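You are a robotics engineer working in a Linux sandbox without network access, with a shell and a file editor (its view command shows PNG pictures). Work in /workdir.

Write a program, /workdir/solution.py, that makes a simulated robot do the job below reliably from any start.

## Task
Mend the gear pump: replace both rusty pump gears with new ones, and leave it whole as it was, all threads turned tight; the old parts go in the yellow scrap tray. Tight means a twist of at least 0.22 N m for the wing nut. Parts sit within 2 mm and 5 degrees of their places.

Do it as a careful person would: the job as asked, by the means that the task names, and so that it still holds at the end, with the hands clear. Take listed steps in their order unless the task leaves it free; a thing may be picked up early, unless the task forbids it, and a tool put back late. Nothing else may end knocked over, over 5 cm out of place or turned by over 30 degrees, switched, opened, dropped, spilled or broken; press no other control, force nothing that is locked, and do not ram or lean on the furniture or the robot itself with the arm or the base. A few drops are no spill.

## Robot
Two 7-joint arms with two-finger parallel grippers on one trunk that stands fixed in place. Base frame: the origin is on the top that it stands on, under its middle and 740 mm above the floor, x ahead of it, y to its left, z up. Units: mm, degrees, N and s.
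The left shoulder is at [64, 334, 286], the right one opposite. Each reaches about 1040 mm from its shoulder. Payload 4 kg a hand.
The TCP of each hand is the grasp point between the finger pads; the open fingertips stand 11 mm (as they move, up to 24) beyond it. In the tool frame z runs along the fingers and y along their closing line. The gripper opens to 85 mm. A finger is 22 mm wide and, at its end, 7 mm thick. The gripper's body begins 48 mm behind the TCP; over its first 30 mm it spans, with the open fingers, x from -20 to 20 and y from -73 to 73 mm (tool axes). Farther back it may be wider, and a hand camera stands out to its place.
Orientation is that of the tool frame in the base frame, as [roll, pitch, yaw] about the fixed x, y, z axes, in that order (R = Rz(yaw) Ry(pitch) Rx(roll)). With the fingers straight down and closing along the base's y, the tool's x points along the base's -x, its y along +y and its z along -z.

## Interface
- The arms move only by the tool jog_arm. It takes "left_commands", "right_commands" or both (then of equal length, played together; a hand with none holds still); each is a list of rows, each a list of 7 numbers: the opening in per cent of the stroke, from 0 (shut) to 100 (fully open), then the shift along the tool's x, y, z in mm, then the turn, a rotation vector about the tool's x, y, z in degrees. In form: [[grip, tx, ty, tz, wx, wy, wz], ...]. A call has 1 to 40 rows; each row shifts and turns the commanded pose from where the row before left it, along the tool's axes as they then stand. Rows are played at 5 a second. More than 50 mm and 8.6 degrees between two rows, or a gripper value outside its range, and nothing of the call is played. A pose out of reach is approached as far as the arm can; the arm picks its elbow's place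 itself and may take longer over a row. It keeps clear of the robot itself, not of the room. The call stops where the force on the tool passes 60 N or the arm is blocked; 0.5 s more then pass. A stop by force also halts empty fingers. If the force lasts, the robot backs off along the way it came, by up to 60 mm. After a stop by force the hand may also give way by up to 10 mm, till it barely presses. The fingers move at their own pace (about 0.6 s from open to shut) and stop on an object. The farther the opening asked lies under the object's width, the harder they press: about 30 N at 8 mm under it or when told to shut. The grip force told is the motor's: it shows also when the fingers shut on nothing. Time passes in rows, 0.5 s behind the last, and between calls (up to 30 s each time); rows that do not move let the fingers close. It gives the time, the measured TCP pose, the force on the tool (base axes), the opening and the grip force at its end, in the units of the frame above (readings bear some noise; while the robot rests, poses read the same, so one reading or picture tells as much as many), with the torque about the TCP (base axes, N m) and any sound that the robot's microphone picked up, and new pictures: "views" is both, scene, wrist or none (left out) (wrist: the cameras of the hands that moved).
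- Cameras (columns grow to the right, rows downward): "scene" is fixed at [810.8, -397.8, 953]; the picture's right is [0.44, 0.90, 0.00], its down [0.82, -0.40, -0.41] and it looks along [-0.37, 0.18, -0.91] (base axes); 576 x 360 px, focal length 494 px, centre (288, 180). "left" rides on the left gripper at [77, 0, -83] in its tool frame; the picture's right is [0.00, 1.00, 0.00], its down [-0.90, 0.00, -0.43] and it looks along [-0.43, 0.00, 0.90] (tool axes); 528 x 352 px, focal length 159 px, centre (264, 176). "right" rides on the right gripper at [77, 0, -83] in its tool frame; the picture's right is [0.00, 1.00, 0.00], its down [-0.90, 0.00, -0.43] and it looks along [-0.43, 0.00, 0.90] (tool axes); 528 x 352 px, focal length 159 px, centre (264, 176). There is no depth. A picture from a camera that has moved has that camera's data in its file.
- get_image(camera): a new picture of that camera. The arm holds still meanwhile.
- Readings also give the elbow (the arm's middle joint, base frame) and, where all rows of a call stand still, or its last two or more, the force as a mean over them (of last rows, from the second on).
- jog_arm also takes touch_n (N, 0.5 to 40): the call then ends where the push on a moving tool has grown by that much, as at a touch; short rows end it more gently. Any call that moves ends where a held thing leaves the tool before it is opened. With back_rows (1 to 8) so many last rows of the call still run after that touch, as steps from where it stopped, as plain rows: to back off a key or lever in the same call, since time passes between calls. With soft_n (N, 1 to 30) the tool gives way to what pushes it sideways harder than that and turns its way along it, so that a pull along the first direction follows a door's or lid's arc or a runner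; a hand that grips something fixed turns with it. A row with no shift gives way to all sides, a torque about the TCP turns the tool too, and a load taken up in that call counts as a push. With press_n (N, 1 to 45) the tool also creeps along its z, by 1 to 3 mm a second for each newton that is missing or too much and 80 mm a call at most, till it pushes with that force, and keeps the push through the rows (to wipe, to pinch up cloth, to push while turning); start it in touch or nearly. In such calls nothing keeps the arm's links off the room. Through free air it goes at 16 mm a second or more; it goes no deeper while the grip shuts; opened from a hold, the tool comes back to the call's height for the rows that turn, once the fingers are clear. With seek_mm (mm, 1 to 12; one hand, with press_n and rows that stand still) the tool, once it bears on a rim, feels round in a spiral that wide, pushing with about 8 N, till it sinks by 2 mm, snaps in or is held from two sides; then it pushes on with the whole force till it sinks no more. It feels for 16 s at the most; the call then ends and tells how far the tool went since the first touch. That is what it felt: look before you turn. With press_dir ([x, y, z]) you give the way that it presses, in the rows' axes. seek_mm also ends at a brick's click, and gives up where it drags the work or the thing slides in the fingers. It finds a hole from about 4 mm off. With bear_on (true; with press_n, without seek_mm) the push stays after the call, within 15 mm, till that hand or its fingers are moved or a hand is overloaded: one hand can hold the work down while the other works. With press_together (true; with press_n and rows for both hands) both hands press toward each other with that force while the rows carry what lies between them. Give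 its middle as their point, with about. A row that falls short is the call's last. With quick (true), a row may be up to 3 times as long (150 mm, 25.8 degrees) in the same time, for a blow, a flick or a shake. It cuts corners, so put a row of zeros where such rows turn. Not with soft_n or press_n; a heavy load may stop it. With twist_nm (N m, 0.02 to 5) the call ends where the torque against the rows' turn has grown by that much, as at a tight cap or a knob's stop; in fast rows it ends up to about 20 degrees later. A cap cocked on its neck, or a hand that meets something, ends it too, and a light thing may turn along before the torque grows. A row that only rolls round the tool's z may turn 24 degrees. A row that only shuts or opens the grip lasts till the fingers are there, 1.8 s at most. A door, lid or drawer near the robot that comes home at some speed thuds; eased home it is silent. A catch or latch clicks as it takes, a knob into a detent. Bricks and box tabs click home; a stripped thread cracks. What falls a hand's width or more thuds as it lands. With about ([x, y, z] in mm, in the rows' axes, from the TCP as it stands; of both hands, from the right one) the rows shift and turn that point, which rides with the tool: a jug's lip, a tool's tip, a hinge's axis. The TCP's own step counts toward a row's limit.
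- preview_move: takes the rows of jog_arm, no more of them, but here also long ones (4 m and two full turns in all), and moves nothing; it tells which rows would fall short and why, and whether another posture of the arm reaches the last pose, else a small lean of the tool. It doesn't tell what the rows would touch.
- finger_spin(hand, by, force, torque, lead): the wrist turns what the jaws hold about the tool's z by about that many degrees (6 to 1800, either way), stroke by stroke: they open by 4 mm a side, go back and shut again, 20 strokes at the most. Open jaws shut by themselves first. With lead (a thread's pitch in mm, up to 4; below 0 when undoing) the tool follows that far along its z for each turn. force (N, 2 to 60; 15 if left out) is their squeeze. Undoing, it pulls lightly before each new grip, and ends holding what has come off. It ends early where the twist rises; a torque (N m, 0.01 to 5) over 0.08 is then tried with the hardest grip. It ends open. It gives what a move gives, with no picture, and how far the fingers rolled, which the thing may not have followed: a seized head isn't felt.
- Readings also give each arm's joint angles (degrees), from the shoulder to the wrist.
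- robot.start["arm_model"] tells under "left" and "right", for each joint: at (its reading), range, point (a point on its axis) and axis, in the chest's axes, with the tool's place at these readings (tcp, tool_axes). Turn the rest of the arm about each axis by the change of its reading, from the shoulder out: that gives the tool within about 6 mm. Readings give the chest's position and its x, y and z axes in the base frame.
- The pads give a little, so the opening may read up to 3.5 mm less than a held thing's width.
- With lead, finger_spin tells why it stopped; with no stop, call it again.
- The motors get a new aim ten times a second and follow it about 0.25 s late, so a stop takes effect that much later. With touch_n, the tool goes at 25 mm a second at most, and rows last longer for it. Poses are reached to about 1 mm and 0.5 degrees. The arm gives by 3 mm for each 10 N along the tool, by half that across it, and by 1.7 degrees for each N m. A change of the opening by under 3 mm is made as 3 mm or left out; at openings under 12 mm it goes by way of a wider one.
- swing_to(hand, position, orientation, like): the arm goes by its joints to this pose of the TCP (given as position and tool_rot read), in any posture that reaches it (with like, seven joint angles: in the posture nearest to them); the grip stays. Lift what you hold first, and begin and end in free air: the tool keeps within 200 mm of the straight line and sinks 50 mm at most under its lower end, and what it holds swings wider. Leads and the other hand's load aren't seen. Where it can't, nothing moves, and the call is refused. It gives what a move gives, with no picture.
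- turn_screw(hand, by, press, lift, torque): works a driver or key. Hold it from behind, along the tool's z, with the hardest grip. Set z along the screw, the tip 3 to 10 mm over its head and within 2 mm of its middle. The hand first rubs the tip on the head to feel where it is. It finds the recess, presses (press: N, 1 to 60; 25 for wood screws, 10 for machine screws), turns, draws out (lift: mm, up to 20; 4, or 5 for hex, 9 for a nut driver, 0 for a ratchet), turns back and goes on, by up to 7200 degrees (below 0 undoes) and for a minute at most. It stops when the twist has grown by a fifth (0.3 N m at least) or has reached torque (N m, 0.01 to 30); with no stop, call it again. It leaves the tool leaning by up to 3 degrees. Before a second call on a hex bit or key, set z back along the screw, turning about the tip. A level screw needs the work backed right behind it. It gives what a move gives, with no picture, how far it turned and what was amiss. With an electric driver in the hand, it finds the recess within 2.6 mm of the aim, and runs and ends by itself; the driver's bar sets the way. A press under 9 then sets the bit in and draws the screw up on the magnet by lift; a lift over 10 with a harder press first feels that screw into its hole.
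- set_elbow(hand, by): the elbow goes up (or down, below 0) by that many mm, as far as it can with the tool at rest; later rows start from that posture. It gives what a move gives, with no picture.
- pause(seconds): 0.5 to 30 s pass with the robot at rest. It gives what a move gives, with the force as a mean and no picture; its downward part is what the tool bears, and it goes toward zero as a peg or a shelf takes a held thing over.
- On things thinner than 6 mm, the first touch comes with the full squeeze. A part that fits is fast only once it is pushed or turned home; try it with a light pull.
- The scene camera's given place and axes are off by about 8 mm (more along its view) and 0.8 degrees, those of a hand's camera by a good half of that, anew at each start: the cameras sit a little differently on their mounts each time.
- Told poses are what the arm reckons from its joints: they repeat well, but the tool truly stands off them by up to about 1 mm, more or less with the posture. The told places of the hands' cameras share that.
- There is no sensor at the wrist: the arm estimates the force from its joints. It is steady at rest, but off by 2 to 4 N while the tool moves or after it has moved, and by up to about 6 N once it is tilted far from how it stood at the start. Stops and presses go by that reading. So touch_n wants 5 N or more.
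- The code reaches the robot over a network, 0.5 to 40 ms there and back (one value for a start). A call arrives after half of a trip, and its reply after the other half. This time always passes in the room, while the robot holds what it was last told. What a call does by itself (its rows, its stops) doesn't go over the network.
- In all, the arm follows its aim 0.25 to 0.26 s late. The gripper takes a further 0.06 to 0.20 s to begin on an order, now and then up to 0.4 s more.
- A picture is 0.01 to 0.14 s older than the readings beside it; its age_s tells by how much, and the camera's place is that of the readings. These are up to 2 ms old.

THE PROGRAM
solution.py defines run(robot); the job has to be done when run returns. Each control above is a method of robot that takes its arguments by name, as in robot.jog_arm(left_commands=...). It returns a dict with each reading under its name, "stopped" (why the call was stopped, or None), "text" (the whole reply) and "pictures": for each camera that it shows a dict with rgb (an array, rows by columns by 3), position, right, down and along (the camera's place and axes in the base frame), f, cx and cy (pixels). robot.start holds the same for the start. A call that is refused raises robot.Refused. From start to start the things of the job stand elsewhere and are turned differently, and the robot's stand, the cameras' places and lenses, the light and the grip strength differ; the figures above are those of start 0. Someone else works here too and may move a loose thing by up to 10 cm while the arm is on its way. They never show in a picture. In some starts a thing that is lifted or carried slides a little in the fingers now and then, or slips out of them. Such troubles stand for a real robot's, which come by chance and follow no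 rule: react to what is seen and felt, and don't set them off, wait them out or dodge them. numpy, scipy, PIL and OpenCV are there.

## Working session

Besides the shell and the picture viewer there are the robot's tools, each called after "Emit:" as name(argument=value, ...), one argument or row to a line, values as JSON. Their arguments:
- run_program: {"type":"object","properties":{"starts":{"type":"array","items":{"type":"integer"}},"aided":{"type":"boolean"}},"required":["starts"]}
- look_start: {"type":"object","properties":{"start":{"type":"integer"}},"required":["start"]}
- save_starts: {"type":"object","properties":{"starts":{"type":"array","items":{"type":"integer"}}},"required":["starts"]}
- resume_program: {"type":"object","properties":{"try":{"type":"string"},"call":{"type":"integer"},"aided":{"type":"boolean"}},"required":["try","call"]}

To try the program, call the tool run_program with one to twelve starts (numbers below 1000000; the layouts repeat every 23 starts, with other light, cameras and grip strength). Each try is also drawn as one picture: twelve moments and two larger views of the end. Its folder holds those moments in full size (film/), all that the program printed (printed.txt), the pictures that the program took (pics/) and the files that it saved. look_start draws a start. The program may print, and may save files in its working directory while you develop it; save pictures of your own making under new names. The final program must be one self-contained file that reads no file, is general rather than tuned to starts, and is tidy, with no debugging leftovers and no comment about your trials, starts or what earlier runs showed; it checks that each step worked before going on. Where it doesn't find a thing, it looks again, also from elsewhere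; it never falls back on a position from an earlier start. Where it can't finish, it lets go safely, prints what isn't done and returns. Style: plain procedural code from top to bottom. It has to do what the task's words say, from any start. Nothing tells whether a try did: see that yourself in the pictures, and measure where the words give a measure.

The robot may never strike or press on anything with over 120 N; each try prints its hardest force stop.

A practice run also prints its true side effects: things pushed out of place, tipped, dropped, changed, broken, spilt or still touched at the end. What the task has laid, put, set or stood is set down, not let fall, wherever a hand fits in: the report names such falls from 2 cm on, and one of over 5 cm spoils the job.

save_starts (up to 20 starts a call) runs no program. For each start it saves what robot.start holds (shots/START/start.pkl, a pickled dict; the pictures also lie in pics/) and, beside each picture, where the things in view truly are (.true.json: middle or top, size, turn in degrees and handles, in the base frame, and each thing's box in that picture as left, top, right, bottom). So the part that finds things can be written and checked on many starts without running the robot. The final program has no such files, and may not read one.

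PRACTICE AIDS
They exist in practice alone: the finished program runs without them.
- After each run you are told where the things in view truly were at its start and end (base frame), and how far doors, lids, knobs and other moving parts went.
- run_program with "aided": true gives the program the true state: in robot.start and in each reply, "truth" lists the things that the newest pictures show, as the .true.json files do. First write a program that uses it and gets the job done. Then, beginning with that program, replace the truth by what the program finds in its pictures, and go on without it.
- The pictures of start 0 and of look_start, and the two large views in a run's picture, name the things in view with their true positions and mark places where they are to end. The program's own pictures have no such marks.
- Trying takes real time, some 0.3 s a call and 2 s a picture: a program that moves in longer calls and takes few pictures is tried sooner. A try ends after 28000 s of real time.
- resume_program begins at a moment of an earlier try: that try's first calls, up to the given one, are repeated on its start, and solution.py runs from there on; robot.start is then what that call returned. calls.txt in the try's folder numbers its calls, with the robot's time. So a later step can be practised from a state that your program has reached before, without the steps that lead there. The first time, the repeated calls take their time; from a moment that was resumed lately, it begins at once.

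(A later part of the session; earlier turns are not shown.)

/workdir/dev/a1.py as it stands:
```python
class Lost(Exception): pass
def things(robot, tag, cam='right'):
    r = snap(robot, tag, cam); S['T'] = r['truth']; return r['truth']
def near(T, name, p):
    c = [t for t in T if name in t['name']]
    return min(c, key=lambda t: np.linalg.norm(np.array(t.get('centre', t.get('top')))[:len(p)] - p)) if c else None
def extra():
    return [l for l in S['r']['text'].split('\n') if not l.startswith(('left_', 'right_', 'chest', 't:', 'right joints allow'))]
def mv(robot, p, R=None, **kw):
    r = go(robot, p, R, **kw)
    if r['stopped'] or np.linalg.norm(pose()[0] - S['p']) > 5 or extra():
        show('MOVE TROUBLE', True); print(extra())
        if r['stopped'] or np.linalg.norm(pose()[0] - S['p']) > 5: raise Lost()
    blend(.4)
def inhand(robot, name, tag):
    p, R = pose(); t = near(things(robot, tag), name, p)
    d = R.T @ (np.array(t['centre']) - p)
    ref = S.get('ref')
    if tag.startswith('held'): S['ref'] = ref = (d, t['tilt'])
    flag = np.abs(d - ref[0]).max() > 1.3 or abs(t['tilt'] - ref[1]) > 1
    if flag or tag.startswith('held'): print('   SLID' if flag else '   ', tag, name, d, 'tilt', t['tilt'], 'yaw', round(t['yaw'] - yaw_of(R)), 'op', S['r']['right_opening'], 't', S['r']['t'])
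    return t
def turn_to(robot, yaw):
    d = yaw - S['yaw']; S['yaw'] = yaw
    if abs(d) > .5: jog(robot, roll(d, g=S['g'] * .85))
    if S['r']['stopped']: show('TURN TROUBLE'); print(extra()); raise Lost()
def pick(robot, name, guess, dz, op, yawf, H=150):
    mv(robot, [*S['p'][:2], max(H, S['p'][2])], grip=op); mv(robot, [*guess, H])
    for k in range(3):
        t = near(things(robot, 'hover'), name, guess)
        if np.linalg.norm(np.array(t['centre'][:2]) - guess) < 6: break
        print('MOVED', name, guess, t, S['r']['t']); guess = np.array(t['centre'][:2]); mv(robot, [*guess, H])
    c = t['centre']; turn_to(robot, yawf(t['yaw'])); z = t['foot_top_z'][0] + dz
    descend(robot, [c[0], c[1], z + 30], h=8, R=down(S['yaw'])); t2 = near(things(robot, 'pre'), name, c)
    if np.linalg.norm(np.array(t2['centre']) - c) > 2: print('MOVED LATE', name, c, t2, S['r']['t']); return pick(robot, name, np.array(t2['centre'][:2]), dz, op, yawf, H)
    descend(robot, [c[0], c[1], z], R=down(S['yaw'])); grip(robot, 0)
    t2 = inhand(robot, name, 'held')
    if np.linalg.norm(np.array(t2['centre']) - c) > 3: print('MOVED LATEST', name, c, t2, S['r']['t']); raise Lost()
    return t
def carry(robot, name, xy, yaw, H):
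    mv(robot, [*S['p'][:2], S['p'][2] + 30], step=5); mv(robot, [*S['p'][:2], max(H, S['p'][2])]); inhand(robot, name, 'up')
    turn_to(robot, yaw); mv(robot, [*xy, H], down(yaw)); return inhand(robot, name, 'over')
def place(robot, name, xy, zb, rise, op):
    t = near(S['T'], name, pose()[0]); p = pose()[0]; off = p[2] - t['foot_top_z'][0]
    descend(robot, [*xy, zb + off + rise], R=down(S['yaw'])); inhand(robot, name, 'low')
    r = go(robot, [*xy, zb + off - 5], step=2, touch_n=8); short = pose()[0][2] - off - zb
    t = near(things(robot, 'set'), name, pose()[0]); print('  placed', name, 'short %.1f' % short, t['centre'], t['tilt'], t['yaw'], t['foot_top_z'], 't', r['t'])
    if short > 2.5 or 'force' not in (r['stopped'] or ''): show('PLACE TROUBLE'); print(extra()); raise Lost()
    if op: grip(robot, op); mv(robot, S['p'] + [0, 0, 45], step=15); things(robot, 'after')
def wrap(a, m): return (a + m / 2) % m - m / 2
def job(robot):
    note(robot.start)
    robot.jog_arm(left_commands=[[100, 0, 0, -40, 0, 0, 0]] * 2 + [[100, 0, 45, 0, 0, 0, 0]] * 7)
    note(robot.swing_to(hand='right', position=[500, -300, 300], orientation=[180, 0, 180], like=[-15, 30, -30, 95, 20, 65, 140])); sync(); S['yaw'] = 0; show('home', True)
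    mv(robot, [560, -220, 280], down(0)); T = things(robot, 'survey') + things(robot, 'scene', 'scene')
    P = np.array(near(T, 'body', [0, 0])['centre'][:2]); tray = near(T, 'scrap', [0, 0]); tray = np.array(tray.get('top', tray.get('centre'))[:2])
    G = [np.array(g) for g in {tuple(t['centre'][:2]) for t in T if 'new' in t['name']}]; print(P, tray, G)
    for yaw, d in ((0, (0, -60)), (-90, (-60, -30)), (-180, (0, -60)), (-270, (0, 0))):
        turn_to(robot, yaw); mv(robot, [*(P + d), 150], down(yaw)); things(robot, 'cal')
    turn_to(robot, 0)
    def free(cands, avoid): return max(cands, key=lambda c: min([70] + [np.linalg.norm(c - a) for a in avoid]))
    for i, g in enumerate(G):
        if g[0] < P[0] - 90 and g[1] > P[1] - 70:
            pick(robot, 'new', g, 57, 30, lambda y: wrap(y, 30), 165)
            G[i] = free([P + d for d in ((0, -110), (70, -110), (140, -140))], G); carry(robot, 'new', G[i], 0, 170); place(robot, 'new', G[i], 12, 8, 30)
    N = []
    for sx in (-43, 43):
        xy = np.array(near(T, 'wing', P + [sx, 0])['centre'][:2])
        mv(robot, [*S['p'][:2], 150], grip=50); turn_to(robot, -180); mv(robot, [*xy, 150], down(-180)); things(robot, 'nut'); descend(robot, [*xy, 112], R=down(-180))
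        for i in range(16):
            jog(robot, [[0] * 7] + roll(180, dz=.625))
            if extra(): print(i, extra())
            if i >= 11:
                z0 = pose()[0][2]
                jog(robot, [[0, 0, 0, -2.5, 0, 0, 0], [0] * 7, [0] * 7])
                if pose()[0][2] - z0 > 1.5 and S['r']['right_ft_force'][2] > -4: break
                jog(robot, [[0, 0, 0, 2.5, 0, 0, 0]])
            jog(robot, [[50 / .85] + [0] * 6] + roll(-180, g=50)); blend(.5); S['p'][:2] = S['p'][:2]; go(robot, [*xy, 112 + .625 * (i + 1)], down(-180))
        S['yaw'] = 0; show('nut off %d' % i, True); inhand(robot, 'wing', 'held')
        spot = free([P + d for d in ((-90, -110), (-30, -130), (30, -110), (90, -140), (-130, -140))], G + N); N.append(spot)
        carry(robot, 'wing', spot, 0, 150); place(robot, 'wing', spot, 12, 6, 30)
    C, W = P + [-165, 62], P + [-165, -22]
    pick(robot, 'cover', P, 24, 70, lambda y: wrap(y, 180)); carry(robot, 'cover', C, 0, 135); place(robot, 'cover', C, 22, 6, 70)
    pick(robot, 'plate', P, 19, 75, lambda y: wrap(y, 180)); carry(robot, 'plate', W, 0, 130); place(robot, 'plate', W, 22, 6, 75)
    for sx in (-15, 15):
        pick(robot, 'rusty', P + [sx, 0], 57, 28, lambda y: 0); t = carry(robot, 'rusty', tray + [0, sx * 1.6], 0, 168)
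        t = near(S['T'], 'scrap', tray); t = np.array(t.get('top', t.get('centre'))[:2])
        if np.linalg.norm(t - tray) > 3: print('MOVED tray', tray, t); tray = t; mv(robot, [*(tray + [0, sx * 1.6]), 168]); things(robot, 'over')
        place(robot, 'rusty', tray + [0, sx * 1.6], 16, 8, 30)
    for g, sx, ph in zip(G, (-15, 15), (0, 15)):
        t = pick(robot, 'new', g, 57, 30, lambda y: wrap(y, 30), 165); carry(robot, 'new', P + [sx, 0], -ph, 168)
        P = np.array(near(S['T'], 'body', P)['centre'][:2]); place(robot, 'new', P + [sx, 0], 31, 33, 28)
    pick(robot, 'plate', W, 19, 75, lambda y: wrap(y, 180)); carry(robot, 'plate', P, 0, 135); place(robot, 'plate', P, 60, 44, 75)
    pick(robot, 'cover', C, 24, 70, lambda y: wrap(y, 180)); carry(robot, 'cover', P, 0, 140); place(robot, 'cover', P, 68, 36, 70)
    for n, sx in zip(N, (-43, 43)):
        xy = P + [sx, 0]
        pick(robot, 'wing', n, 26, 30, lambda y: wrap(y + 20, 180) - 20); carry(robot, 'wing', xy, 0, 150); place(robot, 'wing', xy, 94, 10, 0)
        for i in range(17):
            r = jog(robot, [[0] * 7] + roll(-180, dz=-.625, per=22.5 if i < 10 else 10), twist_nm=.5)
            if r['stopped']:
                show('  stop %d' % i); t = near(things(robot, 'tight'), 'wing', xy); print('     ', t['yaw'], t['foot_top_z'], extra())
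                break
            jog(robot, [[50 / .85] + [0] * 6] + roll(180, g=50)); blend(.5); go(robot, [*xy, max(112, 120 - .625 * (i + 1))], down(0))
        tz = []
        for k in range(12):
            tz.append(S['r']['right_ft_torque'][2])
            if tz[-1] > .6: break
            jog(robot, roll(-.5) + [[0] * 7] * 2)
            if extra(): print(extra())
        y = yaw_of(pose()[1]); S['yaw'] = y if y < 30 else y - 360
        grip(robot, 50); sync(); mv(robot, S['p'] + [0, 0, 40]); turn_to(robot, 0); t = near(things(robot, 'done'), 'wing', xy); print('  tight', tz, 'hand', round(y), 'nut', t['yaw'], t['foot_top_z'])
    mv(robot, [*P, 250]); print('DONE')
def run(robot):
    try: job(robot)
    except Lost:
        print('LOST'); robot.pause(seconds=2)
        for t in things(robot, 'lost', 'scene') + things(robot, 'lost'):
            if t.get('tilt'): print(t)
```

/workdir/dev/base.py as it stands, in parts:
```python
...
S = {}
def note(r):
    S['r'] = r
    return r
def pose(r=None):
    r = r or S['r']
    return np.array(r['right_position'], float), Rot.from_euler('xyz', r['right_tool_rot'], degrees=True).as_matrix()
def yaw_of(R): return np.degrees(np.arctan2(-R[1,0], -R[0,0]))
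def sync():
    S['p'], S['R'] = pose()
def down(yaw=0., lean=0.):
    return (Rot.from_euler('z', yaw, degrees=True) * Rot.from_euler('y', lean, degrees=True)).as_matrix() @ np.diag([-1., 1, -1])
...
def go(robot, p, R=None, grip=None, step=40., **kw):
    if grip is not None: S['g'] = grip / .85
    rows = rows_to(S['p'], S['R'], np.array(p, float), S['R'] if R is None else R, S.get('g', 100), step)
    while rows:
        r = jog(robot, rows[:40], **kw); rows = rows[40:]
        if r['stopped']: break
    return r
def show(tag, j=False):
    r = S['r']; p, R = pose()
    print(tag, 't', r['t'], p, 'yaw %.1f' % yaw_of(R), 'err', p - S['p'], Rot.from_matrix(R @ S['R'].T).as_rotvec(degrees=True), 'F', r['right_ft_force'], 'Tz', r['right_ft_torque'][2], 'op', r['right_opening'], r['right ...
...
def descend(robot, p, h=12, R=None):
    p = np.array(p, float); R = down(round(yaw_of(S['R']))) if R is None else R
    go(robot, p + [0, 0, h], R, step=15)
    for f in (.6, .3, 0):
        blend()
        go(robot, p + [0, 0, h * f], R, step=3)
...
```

View /workdir/v/m.png

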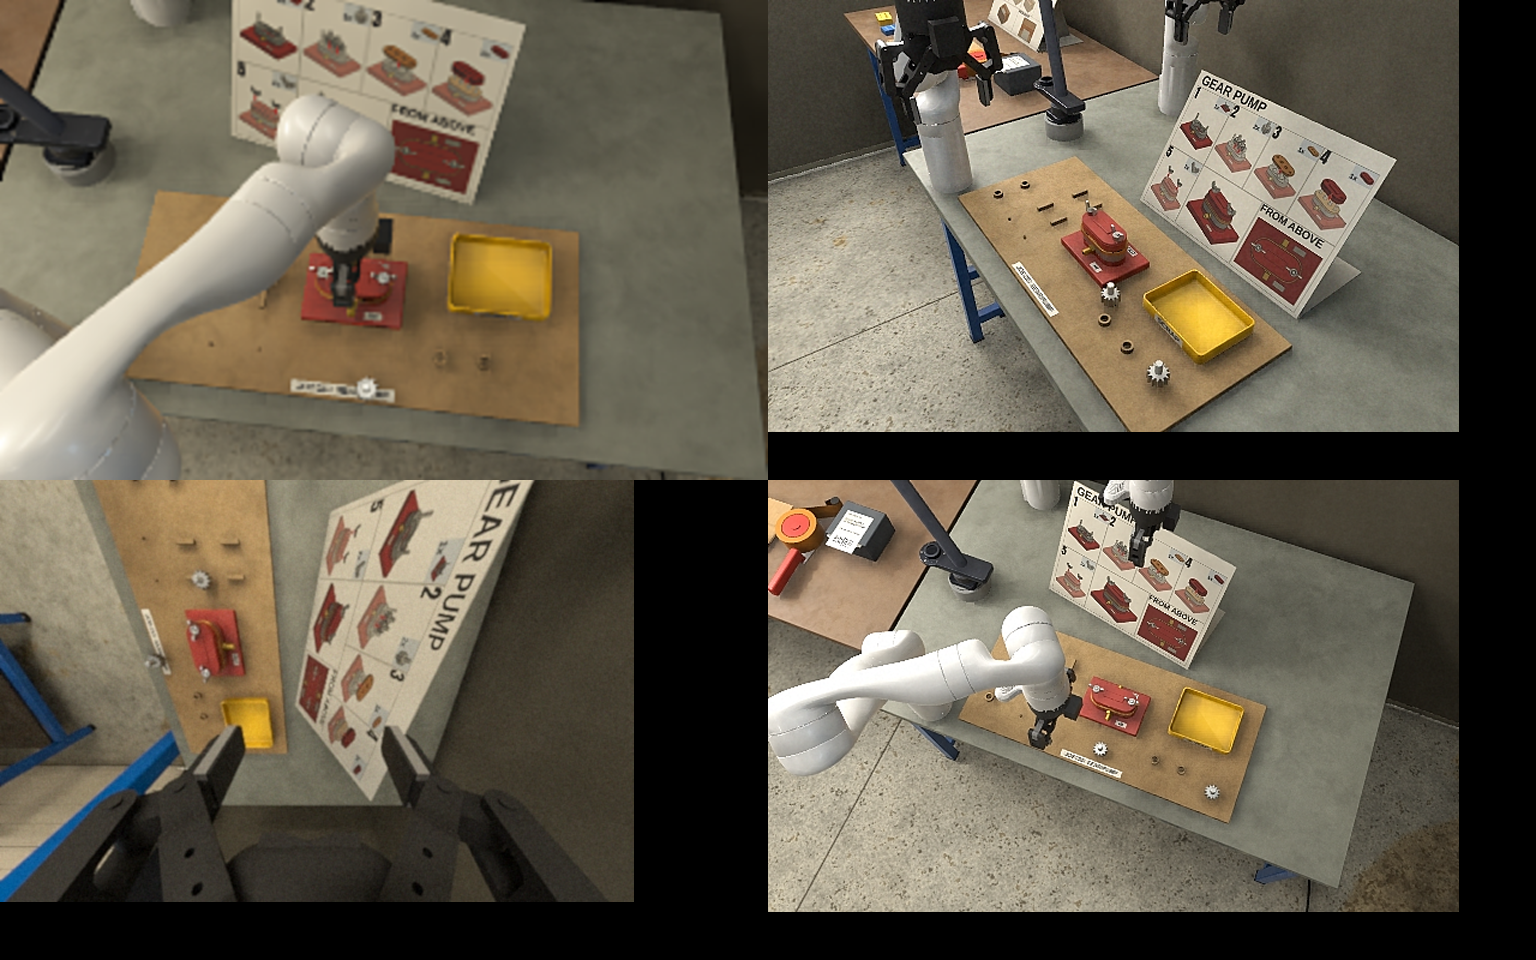

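```bash
cd /workdir
python3 - <<'EOF'
s=open('/workdir/dev/a1.py').read()
s=s.replace("robot.jog_arm(left_commands=[[100, 0, 0, -40, 0, 0, 0]] * 2 + [[100, 0, 45, 0, 0, 0, 0]] * 7)",
"lp = robot.start['left_position']; r = robot.jog_arm(left_commands=[[100, 0, 0, (lp[2] - 470) / 4, 0, 0, 0]] * 4 + [[100, (lp[0] - 460) / 6, (170 - lp[1]) / 6, 0, 0, 0, 0]] * 6); print('left', r['left_position'], r['left_elbow'], r['stopped'])")
s=s.replace("def wrap(a, m)", '''def transfer(robot, name, src, dz, op, yawf, Hp, dst, yaw, H, zb, rise, op2, track=None):
    for k in range(4):
        try:
            pick(robot, name, src, dz, op, yawf, Hp); carry(robot, name, dst, yaw, H)
            if track:
                t = near(S['T'], track[0], dst); c = np.array(t.get('top', t.get('centre'))[:2]) + track[1]
                if np.linalg.norm(c - dst) > 3: print('MOVED target', dst, t); dst = c; mv(robot, [*dst, H]); things(robot, 'over')
                dst = c
            place(robot, name, dst, zb, rise, op2); return
        except Lost:
            p = pose()[0]; note(robot.pause(seconds=1.5)); sync(); S['yaw'] = (yaw_of(S['R']) - 30) % -360 + 30
            t = near(things(robot, 'lost') + things(robot, 'lost', 'scene'), name, p); print('LOST at', p, t['name'], t['centre'], 'tilt', t['tilt'], 'yaw', t['yaw'], t['foot_top_z'])
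            if S['r']['right_opening'] > 5 or t['tilt'] > 3: raise
            src = np.array(t['centre'][:2]); mv(robot, S['p'] + [0, 0, 30])
def lean_for(xy, z):
    for l in range(0, 25, 2):
        w = np.array([*xy, z]) - 309 * down(0, -l)[:, 2]
        if np.linalg.norm(w - [60, -335, 286]) < 722: return -l
def wrap(a, m)''')
s=s.replace("mv(robot, [*S['p'][:2], max(H, S['p'][2])], grip=op); mv(robot, [*guess, H])","mv(robot, [*S['p'][:2], max(H, S['p'][2])], grip=op); S['lean'] = lean_for(guess, H); turn_to(robot, 0); mv(robot, [*guess, H], down(0, S['lean']))")
s=s.replace("guess = np.array(t['centre'][:2]); mv(robot, [*guess, H])","guess = np.array(t['centre'][:2]); S['lean'] = lean_for(guess, H); mv(robot, [*guess, H], down(0, S['lean']))")
s=s.replace("c = t['centre']; turn_to(robot, yawf(t['yaw'])); z","c = t['centre']; S['yaw'] = yawf(t['yaw']); S['off'] = lambda: -16 * down(S['yaw'], S['lean'])[:, 2] * [1, 1, 0]\n    if abs(S['yaw']) > 20: S['yaw'] = 0; turn_to(robot, yawf(t['yaw']))\n    z")
s=s.replace("descend(robot, [c[0], c[1], z + 30], h=8, R=down(S['yaw']))","descend(robot, [c[0], c[1], z + 30] + S['off'](), h=8, R=down(S['yaw'], S['lean']))")
s=s.replace("descend(robot, [c[0], c[1], z], R=down(S['yaw']))","descend(robot, [c[0], c[1], z] + S['off'](), R=down(S['yaw'], S['lean']))")
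s=s.replace("turn_to(robot, yaw); mv(robot, [*xy, H], down(yaw)); return","S['yaw'] = yaw; mv(robot, [*xy, H] + S['off'](), down(yaw, S['lean'])); return")
s=s.replace("descend(robot, [*xy, zb + off + rise], R=down(S['yaw']))","descend(robot, [*xy, zb + off + rise] + S['off'](), R=down(S['yaw'], S['lean']))")
s=s.replace("go(robot, [*xy, zb + off - 5], step=2","go(robot, [*xy, zb + off - 8] + S['off'](), step=2")
a=s.index("    for i, g in enumerate(G):"); b=s.index("    N = []")
s=s[:a]+'''    g30 = lambda y: wrap(y, 30); g180 = lambda y: wrap(y + 70, 180) - 70
    for i, g in enumerate(G):
        if g[0] < P[0] - 90 and g[1] > P[1] - 70:
            G[i] = free([P + d for d in ((0, -110), (70, -110), (140, -140))], G); transfer(robot, 'new', g, 55, 30, g30, 165, G[i], 0, 170, 12, 8, 30)
'''+s[b:]
s=s.replace("mv(robot, [*S['p'][:2], 150], grip=50); turn_to(robot, -180)","mv(robot, [*S['p'][:2], 150], down(S['yaw']), grip=50); turn_to(robot, -180)")
s=s.replace("S['yaw'] = 0; show('nut off %d' % i, True); inhand","S['yaw'] = S['lean'] = 0; S['off'] = lambda: np.zeros(3); print('nut off', i); inhand")
s=s.replace("carry(robot, 'wing', spot, 0, 150); place(robot, 'wing', spot, 12, 6, 30)","""try: carry(robot, 'wing', spot, 0, 150); place(robot, 'wing', spot, 12, 6, 30)
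        except Lost:
            p = pose()[0]; note(robot.pause(seconds=1.5)); sync(); t = near(things(robot, 'lost') + things(robot, 'lost', 'scene'), 'wing', p); print('LOST at', p, t)
            if t['tilt'] > 3: raise
            transfer(robot, 'wing', np.array(t['centre'][:2]), 26, 30, lambda y: wrap(y + 70, 180) - 70, 150, spot, 0, 150, 12, 6, 30)""")
a=s.index("    pick(robot, 'cover', P, 24"); b=s.index("        for i in range(17):")
s=s[:a]+'''    transfer(robot, 'cover', P, 24, 70, g180, 150, C, 0, 135, 22, 6, 70)
    transfer(robot, 'plate', P, 19, 75, g180, 150, W, 0, 130, 22, 6, 75)
    for sx in (-15, 15):
        d = np.array([-25, sx * 1.6]); transfer(robot, 'rusty', P + [sx, 0], 55, 28, lambda y: 0, 150, tray + d, 0, 165, 16, 8, 30, ('scrap', d))
    for g, sx, ph in zip(G, (-15, 15), (0, 15)):
        transfer(robot, 'new', g, 55, 30, g30, 165, P + [sx, 0], -ph, 168, 31, 33, 28, ('body', [sx, 0]))
    transfer(robot, 'plate', W, 19, 75, g180, 150, P, 0, 135, 60, 44, 75, ('body', [0, 0]))
    transfer(robot, 'cover', C, 24, 70, g180, 150, P, 0, 140, 68, 36, 70, ('body', [0, 0]))
    for n, sx in zip(N, (-43, 43)):
        transfer(robot, 'wing', n, 26, 30, g180, 150, P + [sx, 0], 0, 150, 94, 10, 0, ('body', [sx, 0]))
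        xy = np.array(near(S['T'], 'body', P)['centre'][:2]) + [sx, 0]
'''+s[b:]
s=s.replace("show('MOVE TROUBLE', True); print(extra())","print('MOVE TROUBLE', r['t'], pose()[0], S['p'], r['right_opening'], str(extra())[:150])")
s=s.replace("if flag or tag.startswith('held'): print","if flag: print").replace("'op', S['r']['right_opening'], 't', S['r']['t'])\n    return t","'was', ref, 'op', S['r']['right_opening'], 't', S['r']['t'])\n    return t")
s=s.replace("; print('  placed', name, 'short %.1f' % short, t['centre'], t['tilt'], t['yaw'], t['foot_top_z'], 't', r['t'])","")
s=s.replace("show('PLACE TROUBLE'); print(extra())","print('PLACE TROUBLE', name, short, t, extra())")
s=s.replace("show('  stop %d' % i); t","print('  stop', i, r['right_ft_torque'][2]); t").replace("t['foot_top_z'], extra())","t['foot_top_z'])").replace("; show('home', True)","")
s=s.replace("        for t in things(robot, 'lost', 'scene') + things(robot, 'lost'):\n            if t.get('tilt'): print(t)\n","")
open('/workdir/dev/a1.py','w').write(s)
EOF
cat dev/base.py dev/a1.py > solution.py; python3 -m py_compile solution.py
```

```text
(no output)
```

Emit:
run_program(
  starts=[6,2,4,5],
  aided=true,
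)

```text
start 6: the program ran to its end; ended at 455 s after 341 calls; force stops 0; side effects: none; picture: runs/012_start6/film.png
truly, at the start (base frame, mm): new pump gear middle [607.0, -343.0, 37.0], turned 98.0 degrees; new pump gear middle [796.0, -280.0, 37.0], turned -103.0 degrees; bronze wear plate middle [525.0, -183.0, 64.0], turned 0.0 degrees; red pump cover middle [525.0, -183.0, 79.0], turned 0.0 degrees; wing nut middle [482.0, -183.0, 97.0], turned 0.0 degrees; wing nut middle [568.0, -183.0, 97.0], turned 0.0 degrees; scrap top [701.0, -134.0, 16.0], turned 115.0 degrees; gear pump leaflet middle [579.0, 102.0, 133.0], turned -1.0 degrees; red pump body middle [525.0, -183.0, 56.0], turned 0.0 degrees; gear pump job board middle [525.0, -195.0, 11.0], turned 0.0 degrees
truly, at the end (base frame, mm): new pump gear middle [540.0, -184.0, 56.0], turned 75.0 degrees; new pump gear middle [510.0, -184.0, 56.0], turned -90.0 degrees; bronze wear plate middle [358.0, -207.0, 26.0], turned 1.0 degrees; red pump cover middle [360.0, -121.0, 33.0], turned 0.0 degrees; wing nut middle [435.0, -294.0, 23.0], turned -177.0 degrees; wing nut middle [556.0, -294.0, 23.0], turned -175.0 degrees; rusty pump gear middle [678.0, -159.0, 41.0], turned 1.0 degrees; rusty pump gear middle [677.0, -112.0, 41.0], turned 15.0 degrees; scrap top [701.0, -135.0, 16.0], turned 115.0 degrees; red pump body middle [525.0, -184.0, 56.0], turned 0.0 degrees; gear pump job board middle [525.0, -195.0, 11.0], turned 0.0 degrees; yellow scrap tray middle [701.0, -135.0, 26.0], turned 115.0 degrees; gear pump leaflet middle [579.0, 102.0, 133.0], turned -1.0 degrees
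left [460.3, 170.6, 469.5] [186.0, 295.0, 685.9] None
[ 525. -183.] [ 701. -134.] [array([ 796., -280.]), array([ 607., -343.])]
nut off 12
nut off 12
MOVE TROUBLE 450.1 [ 359.9 -206.3  135.1] [ 360.28 -206.16  135.  ] 0.0 ['heard: thud', 'stopped in row 2 (right hand): the held thing left the tool; the commanded pose is now the measured one']
LOST at [ 359.9 -206.3  135.1] bronze wear plate [358.0, -207.0, 26.0] tilt 0 yaw 1.0 [22.0, 30.0]
MOVE TROUBLE 452.8 [ 359.7 -206.4  158.7] [ 359.9  -206.6   158.35] 0.0 ['stopped in row 1 (right hand): the held thing left the tool; the commanded pose is now the measured one']
LOST

start 2: the program ran to its end; ended at 754 s after 539 calls; force stops 0; side effects: none; picture: runs/012_start2/film.png
truly, at the start (base frame, mm): new pump gear middle [597.0, -318.0, 37.0], turned 85.0 degrees; new pump gear middle [418.0, -287.0, 37.0], turned 46.0 degrees; bronze wear plate middle [475.0, -183.0, 64.0], turned 0.0 degrees; red pump cover middle [475.0, -183.0, 79.0], turned 0.0 degrees; wing nut middle [432.0, -183.0, 97.0], turned 0.0 degrees; wing nut middle [518.0, -183.0, 97.0], turned 0.0 degrees; scrap top [690.0, -140.0, 16.0], turned 0.0 degrees; gear pump leaflet middle [490.0, 107.0, 133.0], turned -4.0 degrees; red pump body middle [475.0, -183.0, 56.0], turned 0.0 degrees; yellow scrap tray middle [690.0, -140.0, 26.0], turned 0.0 degrees; gear pump job board middle [475.0, -195.0, 11.0], turned 0.0 degrees
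truly, at the end (base frame, mm): new pump gear middle [460.0, -184.0, 56.0], turned 89.0 degrees; new pump gear middle [490.0, -184.0, 56.0], turned 45.0 degrees; bronze wear plate middle [475.0, -184.0, 64.0], turned 0.0 degrees; red pump cover middle [475.0, -184.0, 79.0], turned 0.0 degrees; wing nut middle [432.0, -184.0, 97.0], turned 149.0 degrees; wing nut middle [518.0, -184.0, 97.0], turned 144.0 degrees; rusty pump gear middle [666.0, -164.0, 41.0], turned 0.0 degrees; rusty pump gear middle [665.0, -116.0, 41.0], turned 15.0 degrees; scrap top [690.0, -140.0, 16.0], turned 0.0 degrees; red pump body middle [475.0, -184.0, 56.0], turned 0.0 degrees; gear pump job board middle [475.0, -195.0, 11.0], turned 0.0 degrees; yellow scrap tray middle [690.0, -140.0, 26.0], turned 0.0 degrees; gear pump leaflet middle [490.0, 107.0, 133.0], turned -4.0 degrees
left [541.8, -10.7, 407.5] [320.2, 155.2, 567.1] None
[ 475. -183.] [ 690. -140.] [array([ 597., -318.]), array([ 418., -287.])]
nut off 12
nut off 12
   SLID over wing [ 0.1 -0.1 16.5] tilt 0 yaw 163 was (array([ 0.33,  0.  , 14.9 ]), 0) op 16.0 t 262.2
   SLID low wing [ 0.3 -0.1 17.3] tilt 0 yaw 163 was (array([ 0.33,  0.  , 14.9 ]), 0) op 16.0 t 266.9
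   SLID low rusty [ 0.01 -1.26 30.69] tilt 1 yaw 15 was (array([ 0.39,  0.06, 30.4 ]), 0) op 12.0 t 365.3
  stop 12 -0.05
      150.0 [86.0, 108.0]
  tight [-0.05, 0.05, 0.23, 0.19, 0.19, 0.15, 0.22, 0.21, 0.22, 0.22, 0.27, 0.24] hand -57 nut 149.0 [86.0, 108.0]
  stop 12 -0.1
      146.0 [86.0, 108.0]
  tight [-0.1, 0.03, 0.12, 0.29, 0.41, 0.36, 0.2, 0.3, 0.57, 0.49, 0.49, 0.34] hand -64 nut 144.0 [86.0, 108.0]
DONE

start 4: the program ran to its end; ended at 814 s after 568 calls; force stops 0; side effects: none; picture: runs/012_start4/film.png
truly, at the start (base frame, mm): new pump gear middle [345.0, -181.0, 37.0], turned 4.0 degrees; new pump gear middle [715.0, -335.0, 37.0], turned -7.0 degrees; bronze wear plate middle [475.0, -183.0, 64.0], turned 0.0 degrees; red pump cover middle [475.0, -183.0, 79.0], turned 0.0 degrees; wing nut middle [432.0, -183.0, 97.0], turned 0.0 degrees; wing nut middle [518.0, -183.0, 97.0], turned 0.0 degrees; scrap top [690.0, -140.0, 16.0], turned 0.0 degrees; gear pump leaflet middle [428.0, 103.0, 133.0], turned -6.0 degrees; red pump body middle [475.0, -183.0, 56.0], turned 0.0 degrees; gear pump job board middle [475.0, -195.0, 11.0], turned 0.0 degrees
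truly, at the end (base frame, mm): new pump gear middle [489.0, -184.0, 56.0], turned -15.0 degrees; new pump gear middle [459.0, -184.0, 56.0], turned 0.0 degrees; bronze wear plate middle [475.0, -184.0, 64.0], turned 0.0 degrees; red pump cover middle [475.0, -184.0, 79.0], turned 0.0 degrees; wing nut middle [431.0, -184.0, 97.0], turned 152.0 degrees; wing nut middle [517.0, -184.0, 97.0], turned 153.0 degrees; rusty pump gear middle [665.0, -163.0, 41.0], turned 1.0 degrees; rusty pump gear middle [666.0, -116.0, 41.0], turned 16.0 degrees; scrap top [690.0, -140.0, 16.0], turned 0.0 degrees; red pump body middle [474.0, -184.0, 56.0], turned 0.0 degrees; gear pump job board middle [475.0, -195.0, 11.0], turned 0.0 degrees; yellow scrap tray middle [690.0, -140.0, 26.0], turned 0.0 degrees; gear pump leaflet middle [428.0, 103.0, 133.0], turned -6.0 degrees
left [459.1, 170.3, 469.8] [183.0, 290.0, 686.3] None
[ 475. -183.] [ 690. -140.] [array([ 715., -335.]), array([ 345., -181.])]
nut off 12
nut off 12
  stop 12 -0.16
      154.0 [86.0, 108.0]
  tight [-0.16, 0.06, 0.16, 0.14, 0.16, 0.15, 0.22, 0.22, 0.23, 0.08, 0.29, 0.21] hand -54 nut 152.0 [86.0, 108.0]
  stop 12 -0.12
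      155.0 [86.0, 108.0]
  tight [-0.12, 0.15, 0.19, 0.22, 0.32, 0.14, 0.3, 0.36, 0.31, 0.23, 0.23, 0.33] hand -54 nut 153.0 [86.0, 108.0]
DONE

start 5: the program ran to its end; ended at 356 s after 231 calls; force stops 0; side effects: gp body was pushed out of place; picture: runs/012_start5/film.png
truly, at the start (base frame, mm): new pump gear middle [565.0, -268.0, 37.0], turned -171.0 degrees; new pump gear middle [605.0, -337.0, 37.0], turned -138.0 degrees; bronze wear plate middle [475.0, -183.0, 64.0], turned 0.0 degrees; red pump cover middle [475.0, -183.0, 79.0], turned 0.0 degrees; wing nut middle [432.0, -183.0, 97.0], turned 0.0 degrees; wing nut middle [518.0, -183.0, 97.0], turned 0.0 degrees; scrap top [690.0, -140.0, 16.0], turned 0.0 degrees; gear pump leaflet middle [400.0, 119.0, 133.0], turned 8.0 degrees; red pump body middle [475.0, -183.0, 56.0], turned 0.0 degrees; gear pump job board middle [475.0, -195.0, 11.0], turned 0.0 degrees; yellow scrap tray middle [690.0, -140.0, 26.0], turned 0.0 degrees
truly, at the end (base frame, mm): new pump gear middle [564.0, -268.0, 37.0], turned -171.0 degrees; new pump gear middle [605.0, -336.0, 37.0], turned -138.0 degrees; bronze wear plate middle [408.0, -140.0, 68.0], turned 105.0 degrees; red pump cover middle [409.0, -140.0, 83.0], turned 105.0 degrees; wing nut middle [506.0, -293.0, 23.0], turned -179.0 degrees; wing nut middle [399.0, -98.0, 101.0], turned 105.0 degrees; scrap top [689.0, -140.0, 16.0], turned 0.0 degrees; red pump body middle [407.0, -140.0, 60.0], turned 105.0 degrees; gear pump job board middle [474.0, -195.0, 11.0], turned 0.0 degrees; gear pump leaflet middle [400.0, 119.0, 133.0], turned 8.0 degrees; yellow scrap tray middle [689.0, -140.0, 26.0], turned 0.0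 degrees
left [460.1, 170.0, 469.9] [188.2, 296.1, 685.0] None
[ 475. -183.] [ 690. -140.] [array([ 565., -268.]), array([ 605., -337.])]
14 ['stopped in row 9 (right hand): the held thing left the tool; the commanded pose is now the measured one']
nut off 14
   SLID up wing [18.86  0.6  50.8 ] tilt 0 yaw 53 was (array([19.11,  0.2 , 21.3 ]), 0) op 0.0 t 155.1
   SLID over wing [-30.36 110.28  46.6 ] tilt 0 yaw 53 was (array([19.11,  0.2 , 21.3 ]), 0) op 0.0 t 156.4
   SLID low wing [-30.75 110.15 -29.85] tilt 0 yaw 53 was (array([19.11,  0.2 , 21.3 ]), 0) op 0.0 t 160.7
PLACE TROUBLE wing -7.700000000000003 {'name': 'wing nut', 'centre': [416.0, -183.0, 105.0], 'size': [38.0, 16.0, 22.0], 'yaw': 53.0, 'tilt': 0, 'foot_top_z': [94.0, 115.0]} []
LOST at [ 385.4 -293.1   61.3] {'name': 'wing nut', 'centre': [416.0, -183.0, 105.0], 'size': [38.0, 16.0, 22.0], 'yaw': 53.0, 'tilt': 0, 'foot_top_z': [94.0, 115.0]}
nut off 11
   SLID up wing [123.4   83.5   54.84] tilt 0 yaw 104 was (array([122.94,  83.44,  25.04]), 0) op 0.0 t 300.3
   SLID over wing [119.83   0.16 127.43] tilt 0 yaw 180 was (array([122.94,  83.44,  25.04]), 0) op 0.0 t 302.2
   SLID low wing [119.83   1.63 132.69] tilt 0 yaw 180 was (array([122.94,  83.44,  25.04]), 0) op 0.0 t 306.1
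PLACE TROUBLE wing -8.200000000000017 {'name': 'wing nut', 'centre': [385.0, -292.0, 23.0], 'size': [38.0, 16.0, 22.0], 'yaw': 180.0, 'tilt': 0, 'foot_top_z': [12.0, 34.0]} []
LOST at [ 504.8 -293.4  141.6] {'name': 'wing nut', 'centre': [385.0, -292.0, 23.0], 'size': [38.0, 16.0, 22.0], 'yaw': 180.0, 'tilt': 0, 'foot_top_z': [12.0, 34.0]}
MOVED cover [ 475. -183.] {'name': 'red pump cover', 'centre': [406.0, -141.0, 79.0], 'size': [108.0, 50.0, 21.0], 'yaw': 105.0, 'tilt': 0, 'foot_top_z': [68.0, 89.0]} 337.7
MOVE TROUBLE 351.1 [ 406.4 -140.5  122.5] [ 406. -141.  122.] 0.0 ['stopped in row 6 (right hand): the held thing left the tool; the commanded pose is now the measured one']
LOST at [ 406.4 -140.5  122.5] red pump cover [409.0, -140.0, 83.0] tilt 5 yaw 105.0 [70.0, 95.0]
LOST
```

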